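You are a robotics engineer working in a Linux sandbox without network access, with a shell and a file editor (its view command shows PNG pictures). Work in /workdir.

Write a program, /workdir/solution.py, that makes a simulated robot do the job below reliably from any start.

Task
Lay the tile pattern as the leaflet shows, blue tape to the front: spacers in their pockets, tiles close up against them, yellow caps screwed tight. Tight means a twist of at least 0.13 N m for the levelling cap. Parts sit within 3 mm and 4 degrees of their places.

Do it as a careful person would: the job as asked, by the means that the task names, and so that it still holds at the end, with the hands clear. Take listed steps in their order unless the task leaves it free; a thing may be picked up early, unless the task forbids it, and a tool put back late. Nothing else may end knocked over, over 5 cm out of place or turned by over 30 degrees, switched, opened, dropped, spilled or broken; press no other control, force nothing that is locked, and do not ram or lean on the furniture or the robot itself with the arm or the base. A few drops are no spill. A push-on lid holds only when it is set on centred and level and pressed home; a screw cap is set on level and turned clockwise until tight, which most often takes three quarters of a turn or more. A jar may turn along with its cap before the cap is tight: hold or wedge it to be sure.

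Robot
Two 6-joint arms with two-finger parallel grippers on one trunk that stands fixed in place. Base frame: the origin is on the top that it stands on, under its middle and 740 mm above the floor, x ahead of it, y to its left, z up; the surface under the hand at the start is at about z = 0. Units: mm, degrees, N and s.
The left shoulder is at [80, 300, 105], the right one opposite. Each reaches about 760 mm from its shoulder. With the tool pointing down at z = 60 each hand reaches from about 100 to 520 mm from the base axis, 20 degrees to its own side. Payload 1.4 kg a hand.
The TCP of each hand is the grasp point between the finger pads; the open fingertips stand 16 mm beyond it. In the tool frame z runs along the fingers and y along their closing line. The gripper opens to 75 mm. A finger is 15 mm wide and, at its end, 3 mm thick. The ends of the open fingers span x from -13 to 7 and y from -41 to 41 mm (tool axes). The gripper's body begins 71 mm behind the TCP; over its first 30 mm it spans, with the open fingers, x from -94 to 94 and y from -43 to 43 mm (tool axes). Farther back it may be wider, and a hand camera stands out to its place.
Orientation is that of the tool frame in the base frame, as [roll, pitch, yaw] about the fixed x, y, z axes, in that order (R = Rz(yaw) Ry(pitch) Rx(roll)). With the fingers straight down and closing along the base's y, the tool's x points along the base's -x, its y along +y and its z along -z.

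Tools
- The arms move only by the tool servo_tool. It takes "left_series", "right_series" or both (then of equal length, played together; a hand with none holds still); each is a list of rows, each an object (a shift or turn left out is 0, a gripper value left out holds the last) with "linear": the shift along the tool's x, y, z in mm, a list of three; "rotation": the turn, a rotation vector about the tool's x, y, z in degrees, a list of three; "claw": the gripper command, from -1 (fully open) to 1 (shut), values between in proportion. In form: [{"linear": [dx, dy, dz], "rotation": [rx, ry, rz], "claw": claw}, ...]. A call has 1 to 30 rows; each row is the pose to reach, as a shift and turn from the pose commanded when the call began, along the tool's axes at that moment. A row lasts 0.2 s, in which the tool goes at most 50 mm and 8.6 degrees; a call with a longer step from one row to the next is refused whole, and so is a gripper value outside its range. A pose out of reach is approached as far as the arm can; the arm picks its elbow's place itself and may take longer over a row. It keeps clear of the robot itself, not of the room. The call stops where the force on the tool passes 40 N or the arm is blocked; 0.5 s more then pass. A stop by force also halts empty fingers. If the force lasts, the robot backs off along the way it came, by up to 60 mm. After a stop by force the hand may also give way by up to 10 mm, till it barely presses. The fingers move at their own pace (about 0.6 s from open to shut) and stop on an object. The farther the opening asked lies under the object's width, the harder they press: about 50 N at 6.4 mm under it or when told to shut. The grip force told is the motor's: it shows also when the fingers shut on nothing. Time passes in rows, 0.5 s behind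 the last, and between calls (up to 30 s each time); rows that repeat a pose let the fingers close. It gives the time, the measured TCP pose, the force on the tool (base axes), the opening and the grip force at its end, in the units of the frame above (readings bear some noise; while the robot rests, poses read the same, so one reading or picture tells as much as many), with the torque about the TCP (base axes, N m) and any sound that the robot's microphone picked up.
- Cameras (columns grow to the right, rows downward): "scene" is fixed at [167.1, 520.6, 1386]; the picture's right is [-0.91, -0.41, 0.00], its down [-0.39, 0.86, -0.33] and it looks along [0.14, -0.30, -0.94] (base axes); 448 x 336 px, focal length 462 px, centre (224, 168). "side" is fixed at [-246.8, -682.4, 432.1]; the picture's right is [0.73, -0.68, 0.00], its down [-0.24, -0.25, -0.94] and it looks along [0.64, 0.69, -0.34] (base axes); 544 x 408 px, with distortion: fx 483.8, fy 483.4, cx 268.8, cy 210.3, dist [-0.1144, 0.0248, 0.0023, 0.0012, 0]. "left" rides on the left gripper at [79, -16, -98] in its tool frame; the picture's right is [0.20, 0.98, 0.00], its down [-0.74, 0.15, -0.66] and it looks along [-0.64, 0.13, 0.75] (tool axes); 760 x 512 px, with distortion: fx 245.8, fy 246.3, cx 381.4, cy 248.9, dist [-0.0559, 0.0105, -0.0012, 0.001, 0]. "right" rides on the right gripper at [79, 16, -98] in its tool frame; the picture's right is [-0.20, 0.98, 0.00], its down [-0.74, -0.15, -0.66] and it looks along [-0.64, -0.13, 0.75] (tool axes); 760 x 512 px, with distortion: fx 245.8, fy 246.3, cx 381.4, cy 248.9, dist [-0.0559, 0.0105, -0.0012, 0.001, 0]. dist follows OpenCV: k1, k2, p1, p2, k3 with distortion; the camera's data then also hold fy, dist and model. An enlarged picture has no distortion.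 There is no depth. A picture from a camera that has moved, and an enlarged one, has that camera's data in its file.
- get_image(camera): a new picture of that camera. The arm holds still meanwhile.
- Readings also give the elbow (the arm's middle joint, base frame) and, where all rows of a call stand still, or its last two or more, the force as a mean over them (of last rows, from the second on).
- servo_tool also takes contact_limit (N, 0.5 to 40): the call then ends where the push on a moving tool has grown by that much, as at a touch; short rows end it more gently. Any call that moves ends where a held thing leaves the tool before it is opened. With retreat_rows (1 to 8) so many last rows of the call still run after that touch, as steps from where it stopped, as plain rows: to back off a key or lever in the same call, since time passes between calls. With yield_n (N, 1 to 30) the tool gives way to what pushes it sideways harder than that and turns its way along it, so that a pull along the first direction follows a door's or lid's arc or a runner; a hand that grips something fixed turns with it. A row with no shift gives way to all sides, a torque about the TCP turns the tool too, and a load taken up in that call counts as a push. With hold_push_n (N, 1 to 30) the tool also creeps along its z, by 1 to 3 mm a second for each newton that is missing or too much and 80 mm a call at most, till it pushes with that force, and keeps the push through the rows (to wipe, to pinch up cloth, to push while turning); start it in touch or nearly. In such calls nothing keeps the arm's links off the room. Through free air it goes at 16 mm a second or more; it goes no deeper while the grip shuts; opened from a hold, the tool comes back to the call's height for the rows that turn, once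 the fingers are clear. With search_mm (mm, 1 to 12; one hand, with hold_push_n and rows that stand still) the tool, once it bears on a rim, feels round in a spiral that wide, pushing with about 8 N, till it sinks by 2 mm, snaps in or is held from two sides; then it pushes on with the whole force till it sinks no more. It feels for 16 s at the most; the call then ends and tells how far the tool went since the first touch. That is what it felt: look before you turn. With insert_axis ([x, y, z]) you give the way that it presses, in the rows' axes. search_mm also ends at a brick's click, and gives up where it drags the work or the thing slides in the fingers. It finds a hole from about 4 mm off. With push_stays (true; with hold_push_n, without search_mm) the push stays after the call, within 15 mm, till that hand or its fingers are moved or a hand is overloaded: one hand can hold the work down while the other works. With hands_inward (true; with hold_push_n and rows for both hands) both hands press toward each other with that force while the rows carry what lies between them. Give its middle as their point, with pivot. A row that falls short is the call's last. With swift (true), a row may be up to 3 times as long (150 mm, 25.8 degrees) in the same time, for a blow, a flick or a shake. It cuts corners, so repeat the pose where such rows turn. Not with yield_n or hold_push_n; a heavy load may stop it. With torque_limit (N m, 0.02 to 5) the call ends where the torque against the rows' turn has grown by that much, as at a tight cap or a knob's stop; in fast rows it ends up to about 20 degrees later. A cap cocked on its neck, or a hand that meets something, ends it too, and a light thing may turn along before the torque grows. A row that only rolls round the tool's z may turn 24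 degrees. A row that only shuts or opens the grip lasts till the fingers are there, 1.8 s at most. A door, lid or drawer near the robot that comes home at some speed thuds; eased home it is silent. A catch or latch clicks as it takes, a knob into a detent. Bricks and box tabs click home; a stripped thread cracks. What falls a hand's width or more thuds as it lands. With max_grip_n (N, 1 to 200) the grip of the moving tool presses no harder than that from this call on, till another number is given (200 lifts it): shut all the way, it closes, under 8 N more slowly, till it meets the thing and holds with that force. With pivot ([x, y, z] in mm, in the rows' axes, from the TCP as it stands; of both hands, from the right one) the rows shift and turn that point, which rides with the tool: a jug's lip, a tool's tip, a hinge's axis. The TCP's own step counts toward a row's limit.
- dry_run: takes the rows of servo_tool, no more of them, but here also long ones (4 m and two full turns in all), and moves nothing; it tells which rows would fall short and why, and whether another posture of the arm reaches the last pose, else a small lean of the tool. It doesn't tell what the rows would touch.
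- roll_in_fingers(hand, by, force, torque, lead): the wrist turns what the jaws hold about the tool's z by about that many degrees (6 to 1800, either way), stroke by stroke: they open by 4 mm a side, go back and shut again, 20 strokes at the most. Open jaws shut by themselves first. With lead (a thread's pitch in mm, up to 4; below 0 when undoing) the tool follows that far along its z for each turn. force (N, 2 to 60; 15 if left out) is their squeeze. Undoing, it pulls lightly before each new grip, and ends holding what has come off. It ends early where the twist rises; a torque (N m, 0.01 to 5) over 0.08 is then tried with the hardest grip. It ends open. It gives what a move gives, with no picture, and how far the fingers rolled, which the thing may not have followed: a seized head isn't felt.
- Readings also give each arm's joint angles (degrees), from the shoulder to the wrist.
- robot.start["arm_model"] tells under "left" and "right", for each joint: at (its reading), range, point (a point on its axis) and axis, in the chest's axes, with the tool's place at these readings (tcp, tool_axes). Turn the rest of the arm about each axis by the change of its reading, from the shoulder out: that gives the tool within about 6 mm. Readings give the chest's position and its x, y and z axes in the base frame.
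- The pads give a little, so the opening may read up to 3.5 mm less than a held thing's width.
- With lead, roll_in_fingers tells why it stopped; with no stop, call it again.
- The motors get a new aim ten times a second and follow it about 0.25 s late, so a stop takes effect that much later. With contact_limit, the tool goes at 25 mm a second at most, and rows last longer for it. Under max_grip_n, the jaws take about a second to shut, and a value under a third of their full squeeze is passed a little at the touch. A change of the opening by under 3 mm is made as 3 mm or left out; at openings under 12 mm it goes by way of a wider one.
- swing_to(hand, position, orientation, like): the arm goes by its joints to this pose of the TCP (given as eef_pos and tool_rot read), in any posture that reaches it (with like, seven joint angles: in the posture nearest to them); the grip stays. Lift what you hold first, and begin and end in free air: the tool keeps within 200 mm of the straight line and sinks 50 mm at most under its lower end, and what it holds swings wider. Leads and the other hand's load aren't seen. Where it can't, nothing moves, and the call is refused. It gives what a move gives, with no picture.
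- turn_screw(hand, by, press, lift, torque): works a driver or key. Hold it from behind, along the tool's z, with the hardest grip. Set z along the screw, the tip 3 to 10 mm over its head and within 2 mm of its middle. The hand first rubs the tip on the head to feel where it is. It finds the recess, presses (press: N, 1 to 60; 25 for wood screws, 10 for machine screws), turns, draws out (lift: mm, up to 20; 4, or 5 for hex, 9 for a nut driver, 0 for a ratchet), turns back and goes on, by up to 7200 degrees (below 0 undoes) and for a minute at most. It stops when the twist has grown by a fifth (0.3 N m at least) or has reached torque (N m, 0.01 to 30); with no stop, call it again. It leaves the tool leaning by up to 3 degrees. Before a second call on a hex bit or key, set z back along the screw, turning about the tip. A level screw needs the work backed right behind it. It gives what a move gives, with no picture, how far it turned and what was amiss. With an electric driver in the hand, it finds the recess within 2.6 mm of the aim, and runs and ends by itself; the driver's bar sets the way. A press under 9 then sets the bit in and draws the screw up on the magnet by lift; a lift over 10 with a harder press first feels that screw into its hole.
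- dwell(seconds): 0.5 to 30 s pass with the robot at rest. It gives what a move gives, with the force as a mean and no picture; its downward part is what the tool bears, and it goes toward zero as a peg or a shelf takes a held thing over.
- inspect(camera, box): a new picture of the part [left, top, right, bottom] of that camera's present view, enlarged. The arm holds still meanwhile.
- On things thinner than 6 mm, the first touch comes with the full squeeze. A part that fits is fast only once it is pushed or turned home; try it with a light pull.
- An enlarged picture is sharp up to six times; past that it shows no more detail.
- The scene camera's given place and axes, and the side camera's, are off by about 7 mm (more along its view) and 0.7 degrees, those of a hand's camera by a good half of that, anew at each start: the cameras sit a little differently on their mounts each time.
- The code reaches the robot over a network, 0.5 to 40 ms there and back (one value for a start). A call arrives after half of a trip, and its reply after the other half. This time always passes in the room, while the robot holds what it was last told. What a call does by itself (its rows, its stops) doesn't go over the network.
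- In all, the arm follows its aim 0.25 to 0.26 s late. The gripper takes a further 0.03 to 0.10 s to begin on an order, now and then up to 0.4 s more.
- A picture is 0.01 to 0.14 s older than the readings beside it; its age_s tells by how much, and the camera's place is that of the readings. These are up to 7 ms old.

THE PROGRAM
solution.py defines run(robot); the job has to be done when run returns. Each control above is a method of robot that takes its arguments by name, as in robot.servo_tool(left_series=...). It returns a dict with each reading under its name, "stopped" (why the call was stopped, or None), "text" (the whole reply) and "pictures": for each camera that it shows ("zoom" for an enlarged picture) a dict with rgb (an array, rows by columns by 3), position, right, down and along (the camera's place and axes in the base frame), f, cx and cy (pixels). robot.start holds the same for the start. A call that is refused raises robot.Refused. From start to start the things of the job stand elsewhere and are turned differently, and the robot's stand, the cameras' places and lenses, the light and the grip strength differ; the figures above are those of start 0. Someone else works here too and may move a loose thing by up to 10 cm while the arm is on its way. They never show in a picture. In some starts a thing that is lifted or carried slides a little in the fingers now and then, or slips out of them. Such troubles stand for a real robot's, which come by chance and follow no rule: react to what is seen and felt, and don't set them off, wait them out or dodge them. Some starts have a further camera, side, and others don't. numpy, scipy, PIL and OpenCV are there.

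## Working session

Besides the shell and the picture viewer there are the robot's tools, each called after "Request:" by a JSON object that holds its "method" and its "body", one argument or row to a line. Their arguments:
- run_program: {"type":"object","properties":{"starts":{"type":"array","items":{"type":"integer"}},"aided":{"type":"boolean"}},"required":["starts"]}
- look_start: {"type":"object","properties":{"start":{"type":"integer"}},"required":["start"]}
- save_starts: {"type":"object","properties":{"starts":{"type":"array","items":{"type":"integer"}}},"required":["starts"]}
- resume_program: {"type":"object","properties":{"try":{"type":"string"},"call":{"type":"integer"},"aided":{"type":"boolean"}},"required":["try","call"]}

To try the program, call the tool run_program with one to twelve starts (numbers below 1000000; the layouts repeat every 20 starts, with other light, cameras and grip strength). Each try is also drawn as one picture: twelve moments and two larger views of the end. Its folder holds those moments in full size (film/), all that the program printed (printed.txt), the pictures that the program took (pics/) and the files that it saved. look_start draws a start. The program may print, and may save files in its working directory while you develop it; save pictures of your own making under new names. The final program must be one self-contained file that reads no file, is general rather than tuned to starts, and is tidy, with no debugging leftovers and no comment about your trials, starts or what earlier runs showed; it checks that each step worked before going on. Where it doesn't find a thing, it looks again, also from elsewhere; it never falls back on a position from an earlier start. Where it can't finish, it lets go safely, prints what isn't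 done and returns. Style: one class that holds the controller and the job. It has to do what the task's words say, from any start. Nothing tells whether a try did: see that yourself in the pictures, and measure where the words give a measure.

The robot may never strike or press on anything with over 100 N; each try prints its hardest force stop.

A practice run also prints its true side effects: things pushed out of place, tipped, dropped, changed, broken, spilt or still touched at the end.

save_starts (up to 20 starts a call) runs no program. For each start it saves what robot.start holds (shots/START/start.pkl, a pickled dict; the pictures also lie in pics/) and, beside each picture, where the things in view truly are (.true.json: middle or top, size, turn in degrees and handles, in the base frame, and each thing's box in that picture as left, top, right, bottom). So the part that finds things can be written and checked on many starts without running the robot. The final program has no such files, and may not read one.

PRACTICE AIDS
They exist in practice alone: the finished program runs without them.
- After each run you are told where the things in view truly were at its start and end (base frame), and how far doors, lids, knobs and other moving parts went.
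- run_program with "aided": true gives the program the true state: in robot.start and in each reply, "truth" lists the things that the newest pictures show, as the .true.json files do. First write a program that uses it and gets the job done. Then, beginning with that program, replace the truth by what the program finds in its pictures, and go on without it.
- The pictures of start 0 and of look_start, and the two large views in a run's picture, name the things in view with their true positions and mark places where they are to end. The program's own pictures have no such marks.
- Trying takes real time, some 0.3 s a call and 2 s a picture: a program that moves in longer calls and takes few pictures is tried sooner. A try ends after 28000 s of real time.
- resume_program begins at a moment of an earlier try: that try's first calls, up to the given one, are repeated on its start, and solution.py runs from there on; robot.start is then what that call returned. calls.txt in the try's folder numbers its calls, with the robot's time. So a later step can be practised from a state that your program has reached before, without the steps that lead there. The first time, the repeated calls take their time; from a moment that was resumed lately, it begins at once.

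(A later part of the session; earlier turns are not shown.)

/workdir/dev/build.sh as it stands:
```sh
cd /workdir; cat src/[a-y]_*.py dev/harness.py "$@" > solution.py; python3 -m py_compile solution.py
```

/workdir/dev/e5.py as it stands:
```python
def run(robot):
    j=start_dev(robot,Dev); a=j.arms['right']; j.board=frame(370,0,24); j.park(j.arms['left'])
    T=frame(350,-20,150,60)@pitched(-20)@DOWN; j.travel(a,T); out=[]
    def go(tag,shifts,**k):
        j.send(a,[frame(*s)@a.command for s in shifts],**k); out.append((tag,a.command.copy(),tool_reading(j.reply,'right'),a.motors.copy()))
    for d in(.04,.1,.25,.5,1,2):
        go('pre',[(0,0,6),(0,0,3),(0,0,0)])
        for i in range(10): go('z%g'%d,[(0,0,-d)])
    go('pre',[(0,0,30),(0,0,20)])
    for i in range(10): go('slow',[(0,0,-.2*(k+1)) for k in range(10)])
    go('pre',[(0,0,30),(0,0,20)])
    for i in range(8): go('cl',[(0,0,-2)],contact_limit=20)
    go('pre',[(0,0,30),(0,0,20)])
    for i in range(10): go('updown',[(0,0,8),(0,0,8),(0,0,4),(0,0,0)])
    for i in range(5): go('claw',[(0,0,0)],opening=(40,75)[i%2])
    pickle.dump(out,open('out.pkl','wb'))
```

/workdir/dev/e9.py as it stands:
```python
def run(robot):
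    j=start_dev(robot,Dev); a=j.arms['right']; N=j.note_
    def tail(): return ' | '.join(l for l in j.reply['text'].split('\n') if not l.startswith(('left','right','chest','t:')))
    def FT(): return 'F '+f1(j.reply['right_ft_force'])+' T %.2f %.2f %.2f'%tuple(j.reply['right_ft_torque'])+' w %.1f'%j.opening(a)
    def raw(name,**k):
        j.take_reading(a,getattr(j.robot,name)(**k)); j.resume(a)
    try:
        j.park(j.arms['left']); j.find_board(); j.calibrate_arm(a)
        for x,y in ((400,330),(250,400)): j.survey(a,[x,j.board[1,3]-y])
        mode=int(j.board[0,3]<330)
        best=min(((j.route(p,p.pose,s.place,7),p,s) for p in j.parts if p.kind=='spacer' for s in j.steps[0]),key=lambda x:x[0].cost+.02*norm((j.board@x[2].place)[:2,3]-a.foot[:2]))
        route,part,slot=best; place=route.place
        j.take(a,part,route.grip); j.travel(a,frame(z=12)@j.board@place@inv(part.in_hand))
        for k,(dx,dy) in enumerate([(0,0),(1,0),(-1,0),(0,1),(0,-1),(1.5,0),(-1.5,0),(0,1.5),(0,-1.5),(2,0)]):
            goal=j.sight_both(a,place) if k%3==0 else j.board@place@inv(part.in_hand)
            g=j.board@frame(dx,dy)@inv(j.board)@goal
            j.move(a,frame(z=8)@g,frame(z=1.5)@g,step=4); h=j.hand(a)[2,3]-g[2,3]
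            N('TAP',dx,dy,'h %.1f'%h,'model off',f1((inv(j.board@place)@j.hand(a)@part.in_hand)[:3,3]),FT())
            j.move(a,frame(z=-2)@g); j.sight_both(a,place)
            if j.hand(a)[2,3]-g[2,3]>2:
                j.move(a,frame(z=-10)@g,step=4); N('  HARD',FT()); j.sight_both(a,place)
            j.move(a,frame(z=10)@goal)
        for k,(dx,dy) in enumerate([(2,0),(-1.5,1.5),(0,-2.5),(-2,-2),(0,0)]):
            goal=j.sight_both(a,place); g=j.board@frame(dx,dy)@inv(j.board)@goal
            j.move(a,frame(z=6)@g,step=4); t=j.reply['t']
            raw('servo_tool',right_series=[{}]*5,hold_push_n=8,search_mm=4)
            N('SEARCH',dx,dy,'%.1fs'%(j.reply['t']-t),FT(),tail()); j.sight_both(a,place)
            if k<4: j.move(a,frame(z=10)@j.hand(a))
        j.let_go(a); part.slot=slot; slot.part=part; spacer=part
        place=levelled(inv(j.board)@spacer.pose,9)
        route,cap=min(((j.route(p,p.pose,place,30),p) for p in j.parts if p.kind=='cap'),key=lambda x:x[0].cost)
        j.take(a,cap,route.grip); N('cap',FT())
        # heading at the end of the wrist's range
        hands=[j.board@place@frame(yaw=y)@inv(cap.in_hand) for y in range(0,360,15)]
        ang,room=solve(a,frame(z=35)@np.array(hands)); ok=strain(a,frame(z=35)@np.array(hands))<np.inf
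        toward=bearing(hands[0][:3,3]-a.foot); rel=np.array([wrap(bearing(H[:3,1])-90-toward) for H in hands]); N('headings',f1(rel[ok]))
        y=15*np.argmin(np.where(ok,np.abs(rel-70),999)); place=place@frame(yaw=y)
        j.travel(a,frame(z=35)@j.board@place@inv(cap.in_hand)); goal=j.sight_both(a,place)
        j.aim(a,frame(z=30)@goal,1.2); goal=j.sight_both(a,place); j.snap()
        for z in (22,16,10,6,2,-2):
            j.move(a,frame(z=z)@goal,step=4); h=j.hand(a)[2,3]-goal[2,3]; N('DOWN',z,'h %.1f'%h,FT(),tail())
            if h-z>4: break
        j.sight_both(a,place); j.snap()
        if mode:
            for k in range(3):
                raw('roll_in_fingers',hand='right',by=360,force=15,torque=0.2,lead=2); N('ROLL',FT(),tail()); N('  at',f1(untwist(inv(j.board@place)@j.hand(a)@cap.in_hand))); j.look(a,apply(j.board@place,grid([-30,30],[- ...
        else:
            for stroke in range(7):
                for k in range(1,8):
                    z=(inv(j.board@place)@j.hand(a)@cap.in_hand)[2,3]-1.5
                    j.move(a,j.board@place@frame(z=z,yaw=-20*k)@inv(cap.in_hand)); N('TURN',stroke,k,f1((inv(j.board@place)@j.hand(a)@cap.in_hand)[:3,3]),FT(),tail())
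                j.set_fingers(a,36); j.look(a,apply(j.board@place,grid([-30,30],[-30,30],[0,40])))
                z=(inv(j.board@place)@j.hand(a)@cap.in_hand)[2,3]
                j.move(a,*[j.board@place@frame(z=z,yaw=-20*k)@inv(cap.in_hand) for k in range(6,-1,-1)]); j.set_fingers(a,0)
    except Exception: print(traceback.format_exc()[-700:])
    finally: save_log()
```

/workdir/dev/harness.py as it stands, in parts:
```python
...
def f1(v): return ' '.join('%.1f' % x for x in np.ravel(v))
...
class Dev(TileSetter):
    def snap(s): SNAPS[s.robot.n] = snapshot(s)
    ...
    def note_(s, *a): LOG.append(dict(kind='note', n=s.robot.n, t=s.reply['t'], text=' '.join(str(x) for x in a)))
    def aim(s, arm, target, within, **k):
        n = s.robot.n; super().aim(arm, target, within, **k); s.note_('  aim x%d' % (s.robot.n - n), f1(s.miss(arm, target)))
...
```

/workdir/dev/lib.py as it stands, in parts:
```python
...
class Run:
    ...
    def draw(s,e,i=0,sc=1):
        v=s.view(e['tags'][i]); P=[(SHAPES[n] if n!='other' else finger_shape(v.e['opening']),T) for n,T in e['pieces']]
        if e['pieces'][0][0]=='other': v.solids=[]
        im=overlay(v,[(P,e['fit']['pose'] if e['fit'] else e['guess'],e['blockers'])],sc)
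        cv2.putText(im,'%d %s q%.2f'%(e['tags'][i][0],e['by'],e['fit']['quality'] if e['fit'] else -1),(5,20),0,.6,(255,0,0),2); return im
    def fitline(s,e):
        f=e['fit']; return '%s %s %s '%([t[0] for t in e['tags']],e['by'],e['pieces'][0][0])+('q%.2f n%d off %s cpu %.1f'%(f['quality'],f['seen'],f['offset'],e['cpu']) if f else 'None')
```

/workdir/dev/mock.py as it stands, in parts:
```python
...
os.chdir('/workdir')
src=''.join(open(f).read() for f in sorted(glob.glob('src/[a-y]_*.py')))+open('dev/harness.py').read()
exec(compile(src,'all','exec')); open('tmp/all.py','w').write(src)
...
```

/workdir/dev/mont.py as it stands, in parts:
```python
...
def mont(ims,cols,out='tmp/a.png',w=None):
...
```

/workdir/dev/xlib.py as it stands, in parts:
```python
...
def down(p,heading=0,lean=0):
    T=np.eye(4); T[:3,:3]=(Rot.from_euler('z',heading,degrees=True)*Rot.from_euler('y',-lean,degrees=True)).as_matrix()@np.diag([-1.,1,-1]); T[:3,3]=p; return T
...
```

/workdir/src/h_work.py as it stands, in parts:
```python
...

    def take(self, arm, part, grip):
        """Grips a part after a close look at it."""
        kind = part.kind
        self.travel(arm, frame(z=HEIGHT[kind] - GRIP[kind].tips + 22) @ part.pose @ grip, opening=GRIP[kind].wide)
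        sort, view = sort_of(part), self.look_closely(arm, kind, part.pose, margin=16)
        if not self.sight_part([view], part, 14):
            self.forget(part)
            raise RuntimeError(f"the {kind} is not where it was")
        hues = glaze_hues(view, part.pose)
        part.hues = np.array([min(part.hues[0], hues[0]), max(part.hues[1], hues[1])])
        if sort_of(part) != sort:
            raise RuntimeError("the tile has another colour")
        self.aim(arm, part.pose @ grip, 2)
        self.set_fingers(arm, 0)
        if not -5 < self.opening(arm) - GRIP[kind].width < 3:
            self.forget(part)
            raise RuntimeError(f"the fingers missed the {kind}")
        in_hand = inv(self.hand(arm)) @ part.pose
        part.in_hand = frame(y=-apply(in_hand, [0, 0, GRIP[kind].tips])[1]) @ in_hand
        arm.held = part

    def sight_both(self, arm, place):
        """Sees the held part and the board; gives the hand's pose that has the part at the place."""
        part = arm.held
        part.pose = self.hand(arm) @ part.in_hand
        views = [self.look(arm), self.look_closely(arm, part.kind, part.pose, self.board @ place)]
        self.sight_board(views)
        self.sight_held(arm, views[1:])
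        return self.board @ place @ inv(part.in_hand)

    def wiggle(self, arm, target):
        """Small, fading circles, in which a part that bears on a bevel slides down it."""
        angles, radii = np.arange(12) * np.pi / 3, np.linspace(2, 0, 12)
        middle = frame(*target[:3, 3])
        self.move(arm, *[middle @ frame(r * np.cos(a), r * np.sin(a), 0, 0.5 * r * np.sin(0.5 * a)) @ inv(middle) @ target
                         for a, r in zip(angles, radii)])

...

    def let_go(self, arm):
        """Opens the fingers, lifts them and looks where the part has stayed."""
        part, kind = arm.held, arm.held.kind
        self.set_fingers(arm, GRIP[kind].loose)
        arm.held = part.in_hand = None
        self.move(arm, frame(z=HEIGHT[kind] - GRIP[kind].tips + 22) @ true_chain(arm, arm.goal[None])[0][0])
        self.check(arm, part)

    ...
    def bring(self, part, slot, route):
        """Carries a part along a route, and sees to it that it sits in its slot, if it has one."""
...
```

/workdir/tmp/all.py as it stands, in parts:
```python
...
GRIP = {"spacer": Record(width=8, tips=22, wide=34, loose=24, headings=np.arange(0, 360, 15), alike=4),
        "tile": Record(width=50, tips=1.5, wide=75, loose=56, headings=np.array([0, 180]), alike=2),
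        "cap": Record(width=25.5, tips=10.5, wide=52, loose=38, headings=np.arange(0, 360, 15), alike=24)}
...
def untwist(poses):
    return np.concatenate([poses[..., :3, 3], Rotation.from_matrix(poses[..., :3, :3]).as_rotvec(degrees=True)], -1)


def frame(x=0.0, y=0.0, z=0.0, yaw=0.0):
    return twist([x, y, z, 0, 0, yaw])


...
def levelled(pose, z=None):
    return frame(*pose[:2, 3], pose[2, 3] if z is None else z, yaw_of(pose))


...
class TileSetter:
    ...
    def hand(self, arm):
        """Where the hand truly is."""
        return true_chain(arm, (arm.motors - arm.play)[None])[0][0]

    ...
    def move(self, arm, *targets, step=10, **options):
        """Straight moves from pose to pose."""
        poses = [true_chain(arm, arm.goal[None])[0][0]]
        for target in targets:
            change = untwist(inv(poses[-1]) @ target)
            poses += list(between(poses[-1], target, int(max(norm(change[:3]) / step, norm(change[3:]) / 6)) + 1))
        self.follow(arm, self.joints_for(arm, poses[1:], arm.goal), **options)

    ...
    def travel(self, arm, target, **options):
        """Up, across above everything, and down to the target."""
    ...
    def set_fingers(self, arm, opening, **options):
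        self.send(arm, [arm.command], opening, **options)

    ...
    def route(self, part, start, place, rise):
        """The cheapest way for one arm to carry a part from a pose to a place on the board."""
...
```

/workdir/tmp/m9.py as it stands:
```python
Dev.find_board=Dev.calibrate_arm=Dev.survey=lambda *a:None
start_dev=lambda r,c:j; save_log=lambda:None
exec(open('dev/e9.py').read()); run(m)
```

```bash
cd /workdir; grep -v survey runs/015_start11/notes.txt | sed 's/sight q.*inhand/in/; s/| board/| b/; s/-0\.0/0/g; s/0\.0 /0 /g; s/| F.*//' | cut -c1-420
```

```text
[26 51s]   aim x1 0 1.9 0.3 0.3 -0.1 -0.4
[27 52s]   took; seen off -0.4 0.5 -0.2 -0.3 0 -0.4 width 6.2
[30 57s]   in 0.8 0 -0.2 -0.5 -0.2 0.2 | b 0.2 1.0 0.5 0.2 -0.1 0.1 | off -1.6 0.2 11.5 -0.4 -0.1 0 
[31 59s] TAP 0 0 h 2.0 model off -0.7 -1.1 2.0 F -2.2 -2.6 -1.6 T 0.01 02 0.04 w 6.1
[34 60s]   in 0 0 0 0 0 0.1 | b -0.5 0 0 0 0 0 | off -0.1 -0.2 0.5 0 0.1 -0.3 
[36 63s] TAP 1 0 h 4.4 model off 2.3 -0.4 4.4 F 0.2 0.9 2.7 T 01 07 02 w 6.1
[39 64s]   in 0 0 0.1 0 -0.1 0 | b -0.2 0.2 -0.6 0 0.1 0 | off 2.6 -0.3 4.5 0 -0.3 -0.5 
[40 66s]   HARD F 0.6 0.6 9.0 T -0.20 -0.10 0.03 w 6.1
[42 66s]   in 0 0 0 0 0 0 | b -0.5 0.2 -0.3 0 0 0 | off 2.6 -0.3 4.6 0.7 -0.7 -0.5 
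[44 69s] TAP -1 0 h 3.6 model off -0.2 0.3 3.6 F 0.6 0 1.0 T 03 0.03 0.01 w 6.1
[47 70s]   in 0.5 -0.1 -0.6 -0.1 0.1 0.1 | b 1.0 -0.4 0.7 0.1 0 -0.1 | off -0.5 0.3 0 -0.2 0.2 0.1 
[50 71s]   in -0.4 0.1 0.5 0.2 -0.1 -0.1 | b -0.5 -1.1 -0.6 -0.3 0.1 0 | off 1.2 1.8 11.2 0.2 0 0.1 
[51 73s] TAP 0 1 h 4.8 model off 2.5 0.7 4.8 F 0.8 0.9 4.1 T 02 08 0.01 w 6.1
[54 74s]   in 0 0 0.1 0 -0.1 0 | b -1.6 1.9 0.2 0.2 -0.1 0.3 | off 2.9 -1.0 4.6 -0.3 -0.3 -0.3 
[55 76s]   HARD F 1.7 1.7 9.4 T 07 -0.11 01 w 6.1
[57 76s]   in 0 0 0 0 0 0 | b 0.1 0.5 -0.1 0.1 0 0 | off 2.8 -0.9 4.6 -0.3 -0.3 -0.3 
[59 79s] TAP 0 -1 h 3.4 model off 0.4 -0.7 3.4 F -1.1 -1.1 0.4 T 0.01 0.00 02 w 6.2
[62 79s]   in 0.3 -0.1 -0.5 0 0.1 -0.1 | b 1.5 -0.8 0.6 0 0 -0.3 | off -0.6 0.4 0.2 0.2 0.1 0.6 
[64 82s] TAP 1.5 0 h 4.2 model off 2.3 -0.3 4.2 F 0.3 0.2 3.7 T 04 06 0.01 w 6.1
[67 83s]   in -0.2 0.1 0.5 0 -0.2 0 | b -0.7 0.2 -0.4 -0.1 0 0.1 | off 2.0 -0.1 4.5 0.1 -0.4 0.3 
[68 85s]   HARD F 0.6 1.2 9.9 T -0.22 09 0.00 w 6.1
[70 85s]   in 0 0 0 0 0 0 | b 0.7 0 -0.1 0.1 0 -0.1 | off 2.0 -0.1 4.6 0.4 -0.5 0.3 
[73 87s]   in 0.1 0 -0.1 0 0 0 | b -0.5 -1.5 0.6 -0.3 0.1 0 | off -0.8 3.1 12.6 0.4 -0.5 0.2 
[74 89s] TAP -1.5 0 h 4.4 model off -3.6 2.2 4.4 F 0 0 2.7 T 0.00 02 01 w 6.1
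[77 90s]   in 0 0 0.1 -0.1 -0.1 -0.1 | b 1.3 0.8 -0.1 0.3 -0.1 -0.1 | off -4.5 1.0 4.6 -0.1 -0.1 0.1 
[78 92s]   HARD F 3.0 1.8 11.7 T -0.24 0.05 0.01 w 6.1
[80 92s]   in 0 0 0 0 0 0 | b -0.5 0.4 -0.7 0 0 0.1 | off -4.6 1.0 4.6 0.4 0.5 -0.3 
[82 95s] TAP 0 1.5 h 5.6 model off -1.7 2.6 5.6 F 3.0 3.1 3.1 T -0.10 05 02 w 6.1
[85 96s]   in 0 0 0 0 0 0 | b 0.2 -0.2 0.6 0 -0.1 -0.1 | off -1.7 2.6 4.6 0.3 0.3 0.3 
[86 98s]   HARD F 2.0 1.7 9.1 T 06 -0.11 0.00 w 6.1
[88 98s]   in 0 0 0 0 0 0 | b 0.1 0 -0.4 0 0 -0.1 | off -1.7 2.7 4.5 0.4 0.4 0.4 
[90 102s] TAP 0 -1.5 h 4.0 model off 0.1 -0.9 4.0 F 0.8 0.7 1.2 T 0.00 0.05 04 w 6.1
[93 102s]   in -0.1 0 0 0.1 0.3 0.3 | b -0.5 -0.1 0.6 0 0 0.2 | off -0.1 -0.3 0.6 0.3 0.1 0.1 
[96 104s]   in 0 0 0 0 -0.1 0 | b -0.1 0.3 0.1 0.1 0.1 0 | off 1.0 1.7 12.4 0.5 0 0 
[97 106s] TAP 2 0 h 4.5 model off 2.6 0.5 4.5 F 1.0 1.4 3.6 T 04 02 0.03 w 6.1
[100 107s]   in 0 0 0 0 -0.1 -0.1 | b 0.1 -0.4 -0.6 0 0.1 -0.1 | off 2.6 0.6 4.6 0.6 -0.3 0.1 
[101 109s]   HARD F 0.4 1.9 9.1 T -0.14 04 0.01 w 6.1
[103 109s]   in 0 0 0 0 0 0 | b -1.0 0.8 0.1 0 -0.2 0.2 | off 2.6 0.6 4.6 0.6 -0.3 0 
[106 111s]   in 0 0 0 0 0 0 | b 0.5 -1.7 0.2 -0.2 0.2 -0.1 | off 0.2 -0.1 9.6 0.2 -0.5 0 
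[108 131s] SEARCH 2 0 17.5s F -0.3 -1.3 9.2 T -0.23 02 04 w 6.1 the right tool went since the first touch: [-0.4, 0.1, 0.2]
[110 131s]   in 0.2 -0.1 -0.2 -0.1 -0.1 -0.1 | b -1.1 2.1 -1.2 0.1 -0.2 0.2 | off -0.3 0.4 0.7 1.4 0.2 -0.3 
[113 132s]   in 0 0.1 0.1 0.2 0 0.1 | b -0.2 -0.5 0.4 0 0.1 0 | off -0.4 -0.3 0.8 1.3 0 0 
[115 151s] SEARCH -1.5 1.5 16.7s F 1.0 0.7 9.8 T -0.19 0.08 02 w 6.1 the right tool went since the first touch: [0.1, 0.1, -0.2]
[117 151s]   in -0.1 0 0.1 -0.1 0 0 | b 1.5 -0.4 -0.2 0.1 -0.1 -0.2 | off -0.4 0.2 0.6 0 -0.2 -0.2 
[120 153s]   in 0 0 0 0.1 0 0 | b 0 0.1 0.4 -0.1 -0.1 0.1 | off -0.5 -0.1 0.6 -0.1 -0.5 0 
[122 171s] SEARCH 0 -2.5 16.7s F -0.9 -1.7 7.4 T 08 0.01 03 w 6.1 the right tool went since the first touch: [-0.2, 0.1, 0.1]
[124 171s]   in 0 0 0 -0.1 0.1 0 | b -1.0 0.4 -1.2 -0.1 0.1 0 | off -0.5 0.2 0.8 0.5 -0.8 0.1 
[127 173s]   in 0 0 0 0.1 0 0 | b -1.2 -0.5 0.4 -0.2 0.2 0.1 | off -1.0 -0.3 2.2 0.5 -0.7 0.7 
[129 192s] SEARCH -2 -2 16.7s F 2.2 -0.1 10 T -0.13 0.02 0.04 w 6.1 the right tool went since the first touch: [0.0, -0.3, 0.0]
[131 192s]   in 0.1 0 0 0 0 -0.1 | b 0 1.0 0.3 0.3 -0.2 0.1 | off -0.7 -0.2 0.6 0.3 0 -0.1 
[134 194s]   in -0.1 0 0.1 0 0 0 | b -0.4 -2.0 -0.2 -0.4 0.2 -0.1 | off -0.9 -0.3 1.5 0.2 0 0.3 
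[136 212s] SEARCH 0 0 16.7s F 1.3 1.4 9.8 T 08 02 0.05 w 6.1 the right tool went since the first touch: [0.0, -0.2, 0.0]
[138 212s]   in 0.1 0 0 0 0 -0.1 | b 0 1.3 0.1 0.2 -0.1 0 | off -0.6 -0.1 0.6 0.3 -0.1 -0.1 
[142 216s]   check q 0.61 0.70 -53.1 -26.1 -1.5 9.1 0.1 0.1
```

```bash
cd /workdir; for s in 5 0; do echo == $s; grep -v survey runs/015_start$s/notes.txt | sed 's/sight q.*inhand.*| board/b/; s/-0\.0/0/g; s/0\.0 /0 /g; s/| F.*//; s/ T .* w [0-9.]*//; s/the right tool//' | awk '/TAP|HARD|SEARCH/{printf "\n%s",$0; p=1; next} /off/&&p{sub(/.*\| off/,""); printf " => %s %s %s",$1,$2,$3; p=0; next} /check|cap|took|head|aim/{printf "\n%s",$0}' | cut -c1-220; done; python3 - <<'E'
import sys; sys.path.insert(0,'dev')
from lib import *
ims=[]
for run in ('015_start11','015_start5','015_start0'):
    r=Run(run)
    es=r.fits[-1:] if run=='015_start11' else [[e for e in r.fits if e['by']=='sight_part'][-1],r.fits[-1]]
    for e in es: print(run,r.fitline(e)); ims.append(r.draw(e,len(e['tags'])-1))
r=Run('015_start11'); ims.append(r.draw(r.fits[-2],0))
mont(ims[:6],3,w=640)
E
```

```text
== 5

[26 50s]   aim x1 0.8 0.8 0.2 -0.1 0.2 0.3
[27 51s]   took; seen off 0.5 -0.9 0.3 0 -0.1 0 width 6.1
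[31 60s] TAP 0 0 h 2.1 model off -0.3 -0.1 2.1 F 0.1 0.2 0.5 => 0 0 0.5
[36 64s] TAP 1 0 h 0.9 model off 0.8 0.1 0.9 F 1.8 1.7 1.7 => 0.2 -0.5 0.3
[41 68s] TAP -1 0 h 2.7 model off -1.0 0.1 2.7 F 0.9 -0.4 0.7 => -0.6 0.2 0.2
[48 72s] TAP 0 1 h 4.7 model off 0.4 1.3 4.7 F 0.4 0.1 4.9 => 1.4 1.1 4.5
[52 75s]   HARD F 1.4 0.5 8.0 => 1.4 1.1 4.6
[56 78s] TAP 0 -1 h 5.0 model off -0.4 -1.4 5.0 F 1.0 0.5 3.5 => -1.0 -1.9 4.6
[60 81s]   HARD F 2.5 1.6 9.9 => -1.1 -1.9 4.6
[64 85s] TAP 1.5 0 h 4.9 model off 2.3 -0.2 4.9 F 1.0 0.7 4.8 => 2.6 -0.3 4.5
[68 88s]   HARD F -1.4 0.6 8.4 => 2.6 -0.3 4.6
[74 92s] TAP -1.5 0 h 2.5 model off -1.3 -0.2 2.5 F -1.0 -0.5 0 => -0.1 -0.1 0.5
[79 96s] TAP 0 1.5 h 1.3 model off 0.2 -0.2 1.3 F -0.5 -0.6 0.5 => 0 -0.2 0.4
[84 100s] TAP 0 -1.5 h 4.3 model off 0.1 -2.0 4.3 F 1.6 0.9 4.5 => -0.2 -2.3 4.6
[88 103s]   HARD F 0.6 0.4 7.9 => -0.3 -2.2 4.7
[94 107s] TAP 2 0 h 5.1 model off 2.7 0.7 5.1 F -0.4 0.2 3.8 => 3.2 0.1 4.5
[98 110s]   HARD F 1.0 0.8 11.5 => 3.1 0.1 4.5
[105 132s] SEARCH 2 0 17.5s F -0.9 -0.8 8.7  went since the first touch: [0.2, -0.2, 0.6] => 1.6 0.2 5.3
[112 153s] SEARCH -1.5 1.5 16.7s F 0 0.7 9.3  went since the first touch: [-0.4, 0.4, 0.1] => 1.4 0.6 4.4
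[119 174s] SEARCH 0 -2.5 16.7s F -2.7 -2.7 8.1  went since the first touch: [0.1, -0.3, 0.1] => 2.7 -0.1 4.7
[126 195s] SEARCH -2 -2 16.7s F 0.3 -0.9 10  went since the first touch: [0.2, -0.4, -0.1] => 4.8 -1.2 4.7
[133 215s] SEARCH 0 0 16.7s F -1.6 -2.7 9.1  went since the first touch: [0.0, -0.5, -0.2] => 8.6 -6.5 4.6
[139 218s]   check q 0.88 0.73 63.0 -34.6 0.5 -0.2 0.1 -1.2
[145 231s]   aim x4 4.6 -4.5 -0.1 1.5 1.6 -0.2
[146 232s]   took; seen off -0.1 -0.8 0.1 -0.6 -0.2 0 width 22.3
[146 232s] cap F 1.6 -0.8 0.3
[146 232s] headings -105.4 -90.4 -75.4 -60.4 -45.4 -30.4 -15.4 -0.4 14.6 29.6 44.6 59.6 74.6 89.6 104.6 119.6
== 0

[26 50s]   aim x1 0.2 0.6 -0.5 -0.2 -0.1 0.2
[27 50s]   took; seen off 0.1 -0.1 -1.2 -0.1 -0.1 -0.1 width 6.2
[31 59s] TAP 0 0 h 3.5 model off -1.7 -0.9 3.5 F 1.9 -0.7 1.5 => -0.6 -0.5 0
[36 63s] TAP 1 0 h 2.5 model off -0.6 -0.8 2.5 F 0 -0.7 0.9 => -0.5 -0.5 0
[41 67s] TAP -1 0 h 4.0 model off -2.8 -1.3 4.0 F 1.0 0.4 1.5 => -3.8 -1.5 4.7
[45 70s]   HARD F 1.9 -0.4 8.5 => -4.1 -1.6 4.9
[51 74s] TAP 0 1 h 3.7 model off -1.8 0.2 3.7 F -1.5 0 0.9 => -0.5 -0.2 0.8
[56 78s] TAP 0 -1 h 4.7 model off -0.7 -1.9 4.7 F 3.5 2.4 3.8 => -1.2 -2.4 4.8
[60 81s]   HARD F 2.5 0.5 8.6 => -1.3 -2.4 5.1
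[64 84s] TAP 1.5 0 h 5.4 model off 0.6 -2.1 5.4 F 1.6 0.9 2.7 => 1.4 -1.8 5.0
[68 87s]   HARD F -1.3 -2.2 6.9 => 1.3 -1.7 5.1
[74 92s] TAP -1.5 0 h 4.0 model off -3.2 -1.7 4.0 F -2.5 -2.0 0.4 => -2.4 -0.6 5.5
[78 95s]   HARD F 1.4 -1.8 8.6 => -1.2 -0.6 2.2
[82 98s] TAP 0 1.5 h 1.9 model off -0.4 0 1.9 F 0.2 0 0.8 => -0.7 -0.2 0.4
[87 102s] TAP 0 -1.5 h 4.3 model off -0.9 -1.4 4.3 F -0.3 -0.5 -0.1 => -1.5 -0.9 3.7
[91 105s]   HARD F 1.8 0 8.8 => -0.7 -0.3 0.4
[97 109s] TAP 2 0 h 4.5 model off 2.0 -0.1 4.5 F 1.0 -0.5 3.3 => 2.2 -0.3 5.0
[101 112s]   HARD F 1.2 0.6 9.2 => 2.0 -0.3 5.2
[108 134s] SEARCH 2 0 17.7s F -1.1 -1.9 8.8  went since the first touch: [-0.4, 0.6, -0.1] => -1.7 0 2.4
[115 156s] SEARCH -1.5 1.5 16.7s F -0.2 -0.7 8.9  went since the first touch: [-0.1, -0.1, -0.3] => -0.9 0.2 1.3
[122 176s] SEARCH 0 -2.5 16.7s F -0.1 -0.2 10  went since the first touch: [0.0, -0.3, -0.1] => -0.1 0.3 0.6
[129 197s] SEARCH -2 -2 16.8s F -2.8 -2.6 7.5  went since the first touch: [-0.1, -0.1, -0.2] => -0.5 0 0.9
[136 218s] SEARCH 0 0 16.9s F 0.7 1.1 9.6  went since the first touch: [-0.2, -0.3, -0.1] => -0.2 -0.1 0.8
[142 221s]   check q 0.87 0.66 51.9 -27.1 -3.4 -0.1 0 -0.1
[148 235s]   aim x4 2.5 -5.0 -1.9 1.3 1.1 -0.1
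[149 236s]   took; seen off -0.5 -0.5 -0.4 -0.3 0.4 0 width 22.2
[149 236s] cap F 0 0.6 1.2
[149 236s] headings -104.9 -89.9 -74.9 -59.9 30.1 45.1 60.1 75.1 90.1 105.1 120.1 -119.9
015_start11 [144] sight_part cap q0.75 n256 off [-0.75  0.52  0.44 -0.31  0.34 -0.  ] cpu 0.1
015_start5 [141] sight_part cap q0.79 n260 off [-0.06 -0.79  0.13 -0.56 -0.21 -0.  ] cpu 0.2
015_start5 [149] sight_held cap q0.83 n234 off [ 1.64  0.23  1.2  -1.79 -0.52 -0.  ] cpu 0.2
015_start0 [144] sight_part cap q0.83 n264 off [-0.46 -0.53 -0.42 -0.32  0.41 -0.  ] cpu 0.1
015_start0 [152] sight_held cap q0.82 n250 off [-0.44  0.36  0.19  0.35 -0.02 -0.  ] cpu 0.1
```

View /workdir/tmp/a.png

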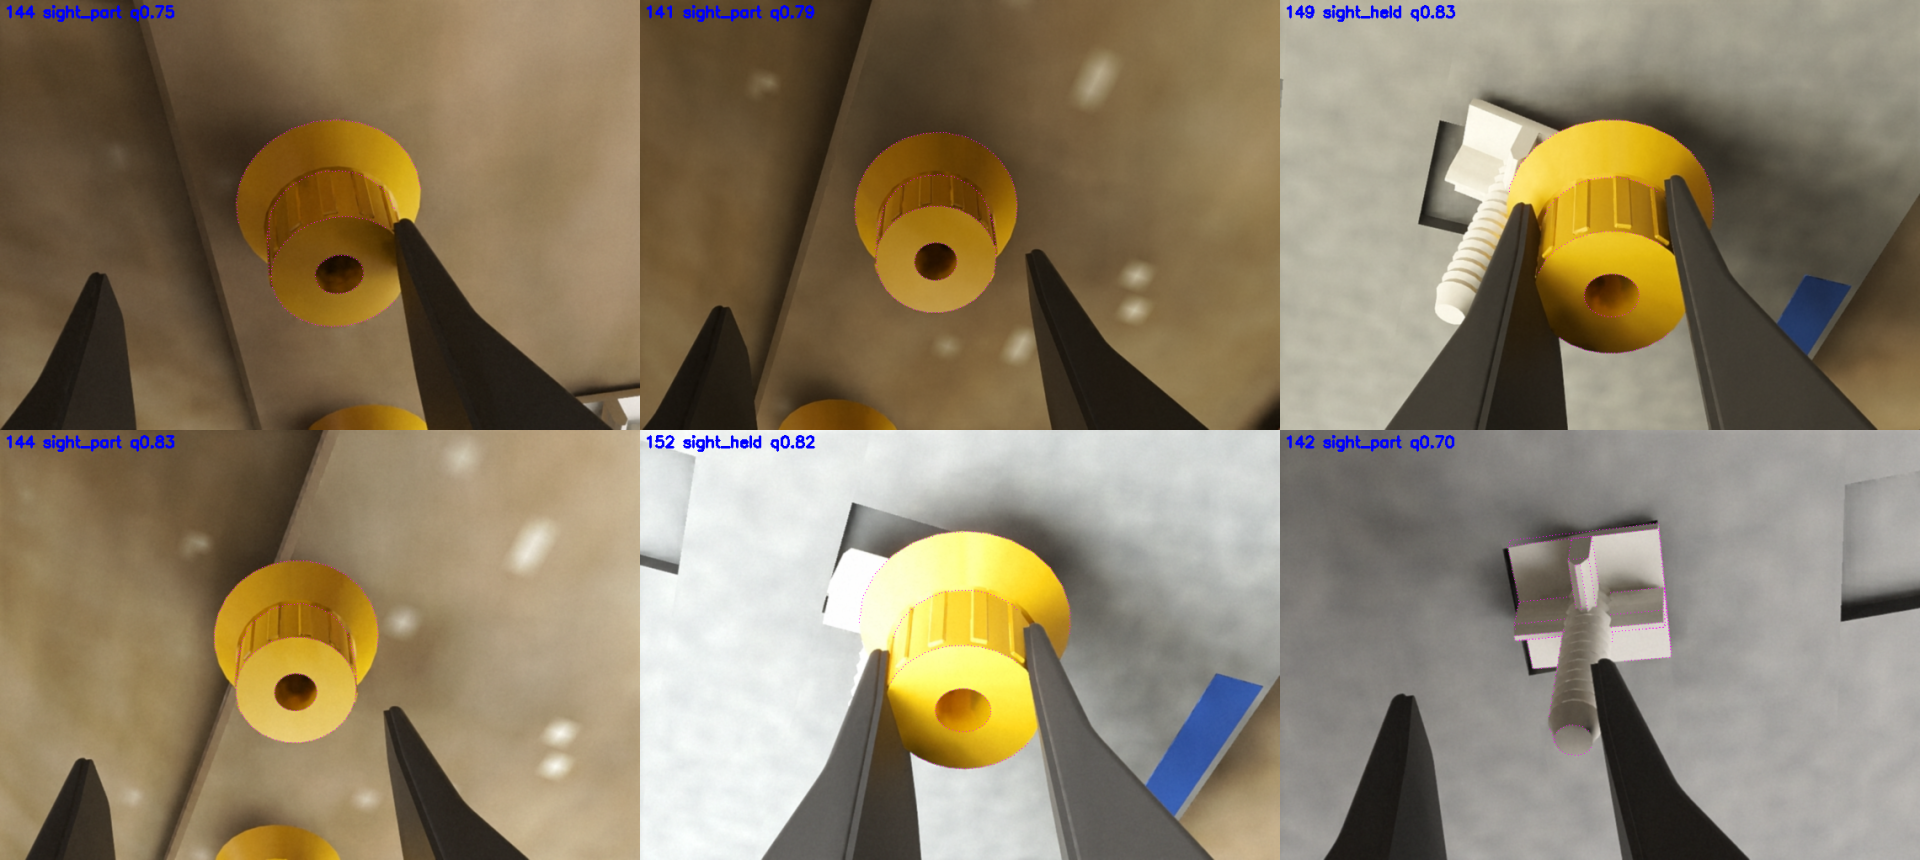

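```bash
cd /workdir
python3 - <<'E'
s=open('src/h_work.py').read()
a=s.index('    def wiggle'); b=s.index('    def let_go')
s=s[:a]+'''    def lower(self, arm, place, top, bottom, allowed):
        """Taps the held part down from top to bottom over a place, till the hand gets within allowed of the bottom."""
        part, bias = arm.held, np.zeros(2)
        for attempt in range(12):
            goal = self.sight_both(arm, place) if attempt % 3 == 2 else self.board @ place @ inv(part.in_hand)
            self.move(arm, frame(*bias, top) @ goal, frame(*bias, top) @ goal, frame(*bias, bottom) @ goal, step=5)
            landed = (self.hand(arm) @ part.in_hand - self.board @ place)[:3, 3]
            if landed[2] < bottom + allowed:
                return
            bias = np.clip(bias - 0.5 * landed[:2], -3, 3)
            self.move(arm, frame(z=top - landed[2]) @ levelled(self.hand(arm) @ part.in_hand) @ inv(part.in_hand))
        raise RuntimeError(f"the {part.kind} does not go down")

    def set_down(self, arm, place, rise):
        """Lowers the held part from that height into a place on the board and lets go once it is down."""
        part = arm.held
        self.travel(arm, frame(z=rise + 5) @ self.board @ place @ inv(part.in_hand))
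        self.aim(arm, frame(z=rise) @ self.sight_both(arm, place), 1.6)
        if rise > 20:
            self.lower(arm, place, rise, rise - 11, 4.5)
        self.lower(arm, place, min(rise, 13), -4, 6.4)
        self.let_go(arm)

'''+s[b:]
open('src/h_work.py','w').write(s)
s=open('dev/harness.py').read()
a=s.index('    def wiggle'); b=s.index('    def take(')
s=s[:a]+'''    def lower(s, arm, place, *a):
        n = s.robot.n
        try: super().lower(arm, place, *a)
        finally: s.note_('  lower', a, 'calls', s.robot.n - n, f1(untwist(inv(s.board @ place) @ s.hand(arm) @ arm.held.in_hand)), 'F', f1(s.reply[arm.name + '_ft_force']))
'''+s[b:]
open('dev/harness.py','w').write(s)
s=open('dev/e9.py').read()
a=s.index("        j.take(a,part,route.grip); j.travel"); b=s.index("        place=levelled(inv(j.board)@spacer")
s=s[:a]+"        j.bring(part,slot,route); spacer=part\n"+s[b:]
s=s.replace("mode=int(j.board[0,3]<330)","mode=int(j.board[0,3]<330)")
s=s.replace("goal=j.sight_both(a,place); j.snap()\n        for z in (22,16,10,6,2,-2):","j.snap(); j.lower(a,place,30,19,4.5)\n        for z in (16,12,8,4,0,-4):")
s=s.replace("range(7):","range(5):").replace("range(1,8)","range(1,6)").replace("-20*k","-30*k").replace("range(6,-1,-1)","range(4,-1,-1)")
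open('dev/e10.py','w').write(s)
E
sed -i 's/e9/e10/' tmp/m9.py; python3 dev/mock.py 013_start5 59 "exec(open('tmp/m9.py').read())" 'lower' | tail -8; sh dev/build.sh dev/e10.py
```

```text
  File "<string>", line 13, in run
  File "all", line 1340, in bring
  File "all", line 1236, in bring
RuntimeError: the spacer does not sit in its place

[69 15s]   lower (7, -4, 6.4) calls 1 0.1 0.1 -4.0 -0.0 -0.0 -0.0 F 0.0 0.0 0.0

end t 17 calls 73 cpu 1
```

```bash
cd /workdir && python3 - <<'E'
def sub(f,a,b):
    s=open(f).read(); assert s.count(a)==1,(f,a,s.count(a)); open(f,'w').write(s.replace(a,b))
sub('src/h_work.py','''        self.set_fingers(arm, GRIP[kind].loose)
''','''        part.pose = self.hand(arm) @ part.in_hand
        self.set_fingers(arm, GRIP[kind].loose)
''')
E
python3 dev/mock.py 013_start5 59 "exec(open('tmp/m9.py').read())" 'lower' | tail -8; sh dev/build.sh dev/e10.py
```

```text
[69 15s]   lower (7, -4, 6.4) calls 1 0.1 0.1 -4.0 -0.0 -0.0 -0.0 F 0.0 0.0 0.0
[82 34s]   lower (30, 19, 4.5) calls 1 -0.1 -0.1 19.0 0.0 0.0 -0.0 F 0.0 0.0 0.0

end t 114 calls 135 cpu 2
```

Request:
{"method": "run_program", "body": {
  "starts": [5,11]
}}

```text
start 5: the program ran to its end; ended at 170 s after 100 calls; force stops 0; side effects: tl cap1 is still touched; picture: runs/016_start5/film.png
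truly, at the start (base frame, mm): backer board middle [370.0, 40.0, 23.0], turned -90.0 degrees; glazed tile middle [370.0, 425.0, 23.0], turned -90.0 degrees; glazed tile middle [265.0, 295.0, 23.0], turned -90.0 degrees; glazed tile middle [370.0, -215.0, 23.0], turned -90.0 degrees; glazed tile middle [475.0, 295.0, 23.0], turned -90.0 degrees; glazed tile middle [475.0, -215.0, 23.0], turned -90.0 degrees; glazed tile middle [265.0, 425.0, 23.0], turned -90.0 degrees; glazed tile middle [265.0, -215.0, 23.0], turned -90.0 degrees; glazed tile middle [370.0, 295.0, 23.0], turned -90.0 degrees; glazed tile middle [475.0, 425.0, 23.0], turned -90.0 degrees; levelling spacer middle [250.0, -310.0, 32.0], turned -90.0 degrees; levelling spacer middle [330.0, -310.0, 32.0], turned -90.0 degrees; levelling spacer middle [410.0, -310.0, 32.0], turned -90.0 degrees; levelling spacer middle [490.0, -310.0, 32.0], turned -90.0 degrees; levelling cap middle [235.0, -391.0, 24.0], turned -148.0 degrees; levelling cap middle [330.0, -372.0, 24.0], turned -90.0 degrees
truly, at the end (base frame, mm): backer board middle [370.0, 40.0, 23.0], turned -90.0 degrees; glazed tile middle [370.0, 425.0, 23.0], turned -90.0 degrees; glazed tile middle [265.0, 295.0, 23.0], turned -90.0 degrees; glazed tile middle [370.0, -215.0, 23.0], turned -90.0 degrees; glazed tile middle [475.0, 295.0, 23.0], turned -90.0 degrees; glazed tile middle [475.0, -215.0, 23.0], turned -90.0 degrees; glazed tile middle [265.0, 425.0, 23.0], turned -90.0 degrees; glazed tile middle [265.0, -215.0, 23.0], turned -90.0 degrees; glazed tile middle [370.0, 295.0, 23.0], turned -90.0 degrees; glazed tile middle [475.0, 425.0, 23.0], turned -90.0 degrees; levelling spacer middle [250.0, -310.0, 32.0], turned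 -90.0 degrees; levelling spacer middle [343.0, -12.0, 40.0], turned 180.0 degrees; levelling spacer middle [410.0, -310.0, 32.0], turned -90.0 degrees; levelling spacer middle [490.0, -310.0, 32.0], turned -90.0 degrees; levelling cap middle [235.0, -391.0, 24.0], turned -148.0 degrees; levelling cap middle [343.0, -12.0, 50.0], turned -18.0 degrees

start 11: the program ran to its end; ended at 277 s after 57 calls; force stops 0; side effects: none; picture: runs/016_start11/film.png
truly, at the start (base frame, mm): backer board middle [296.0, 46.0, 23.0], turned -6.0 degrees; glazed tile middle [320.0, 475.0, 23.0], turned -90.0 degrees; glazed tile middle [215.0, 345.0, 23.0], turned -90.0 degrees; glazed tile middle [320.0, -165.0, 23.0], turned -90.0 degrees; glazed tile middle [425.0, 345.0, 23.0], turned -90.0 degrees; glazed tile middle [425.0, -165.0, 23.0], turned -90.0 degrees; glazed tile middle [215.0, 475.0, 23.0], turned -90.0 degrees; glazed tile middle [215.0, -165.0, 23.0], turned -90.0 degrees; glazed tile middle [320.0, 345.0, 23.0], turned -90.0 degrees; glazed tile middle [425.0, 475.0, 23.0], turned -90.0 degrees; levelling spacer middle [200.0, -260.0, 32.0], turned -90.0 degrees; levelling spacer middle [287.0, -268.0, 32.0], turned 8.0 degrees; levelling spacer middle [377.0, -256.0, 32.0], turned -177.0 degrees; levelling spacer middle [440.0, -260.0, 32.0], turned -90.0 degrees; levelling cap middle [200.0, -322.0, 24.0], turned -90.0 degrees; levelling cap middle [280.0, -322.0, 24.0], turned -90.0 degrees
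truly, at the end (base frame, mm): backer board middle [296.0, 46.0, 23.0], turned -6.0 degrees; glazed tile middle [320.0, 475.0, 23.0], turned -90.0 degrees; glazed tile middle [215.0, 345.0, 23.0], turned -90.0 degrees; glazed tile middle [320.0, -165.0, 23.0], turned -90.0 degrees; glazed tile middle [425.0, 345.0, 23.0], turned -90.0 degrees; glazed tile middle [425.0, -165.0, 23.0], turned -90.0 degrees; glazed tile middle [215.0, 475.0, 23.0], turned -90.0 degrees; glazed tile middle [215.0, -165.0, 23.0], turned -90.0 degrees; glazed tile middle [320.0, 345.0, 23.0], turned -90.0 degrees; glazed tile middle [425.0, 475.0, 23.0], turned -90.0 degrees; levelling spacer middle [200.0, -260.0, 32.0], turned -90.0 degrees; levelling spacer middle [287.0, -268.0, 32.0], turned 8.0 degrees; levelling spacer middle [242.0, 25.0, 41.0], turned 175.0 degrees; levelling spacer middle [440.0, -260.0, 32.0], turned -90.0 degrees; levelling cap middle [200.0, -322.0, 24.0], turned -90.0 degrees; levelling cap middle [280.0, -322.0, 24.0], turned -90.0 degrees
```

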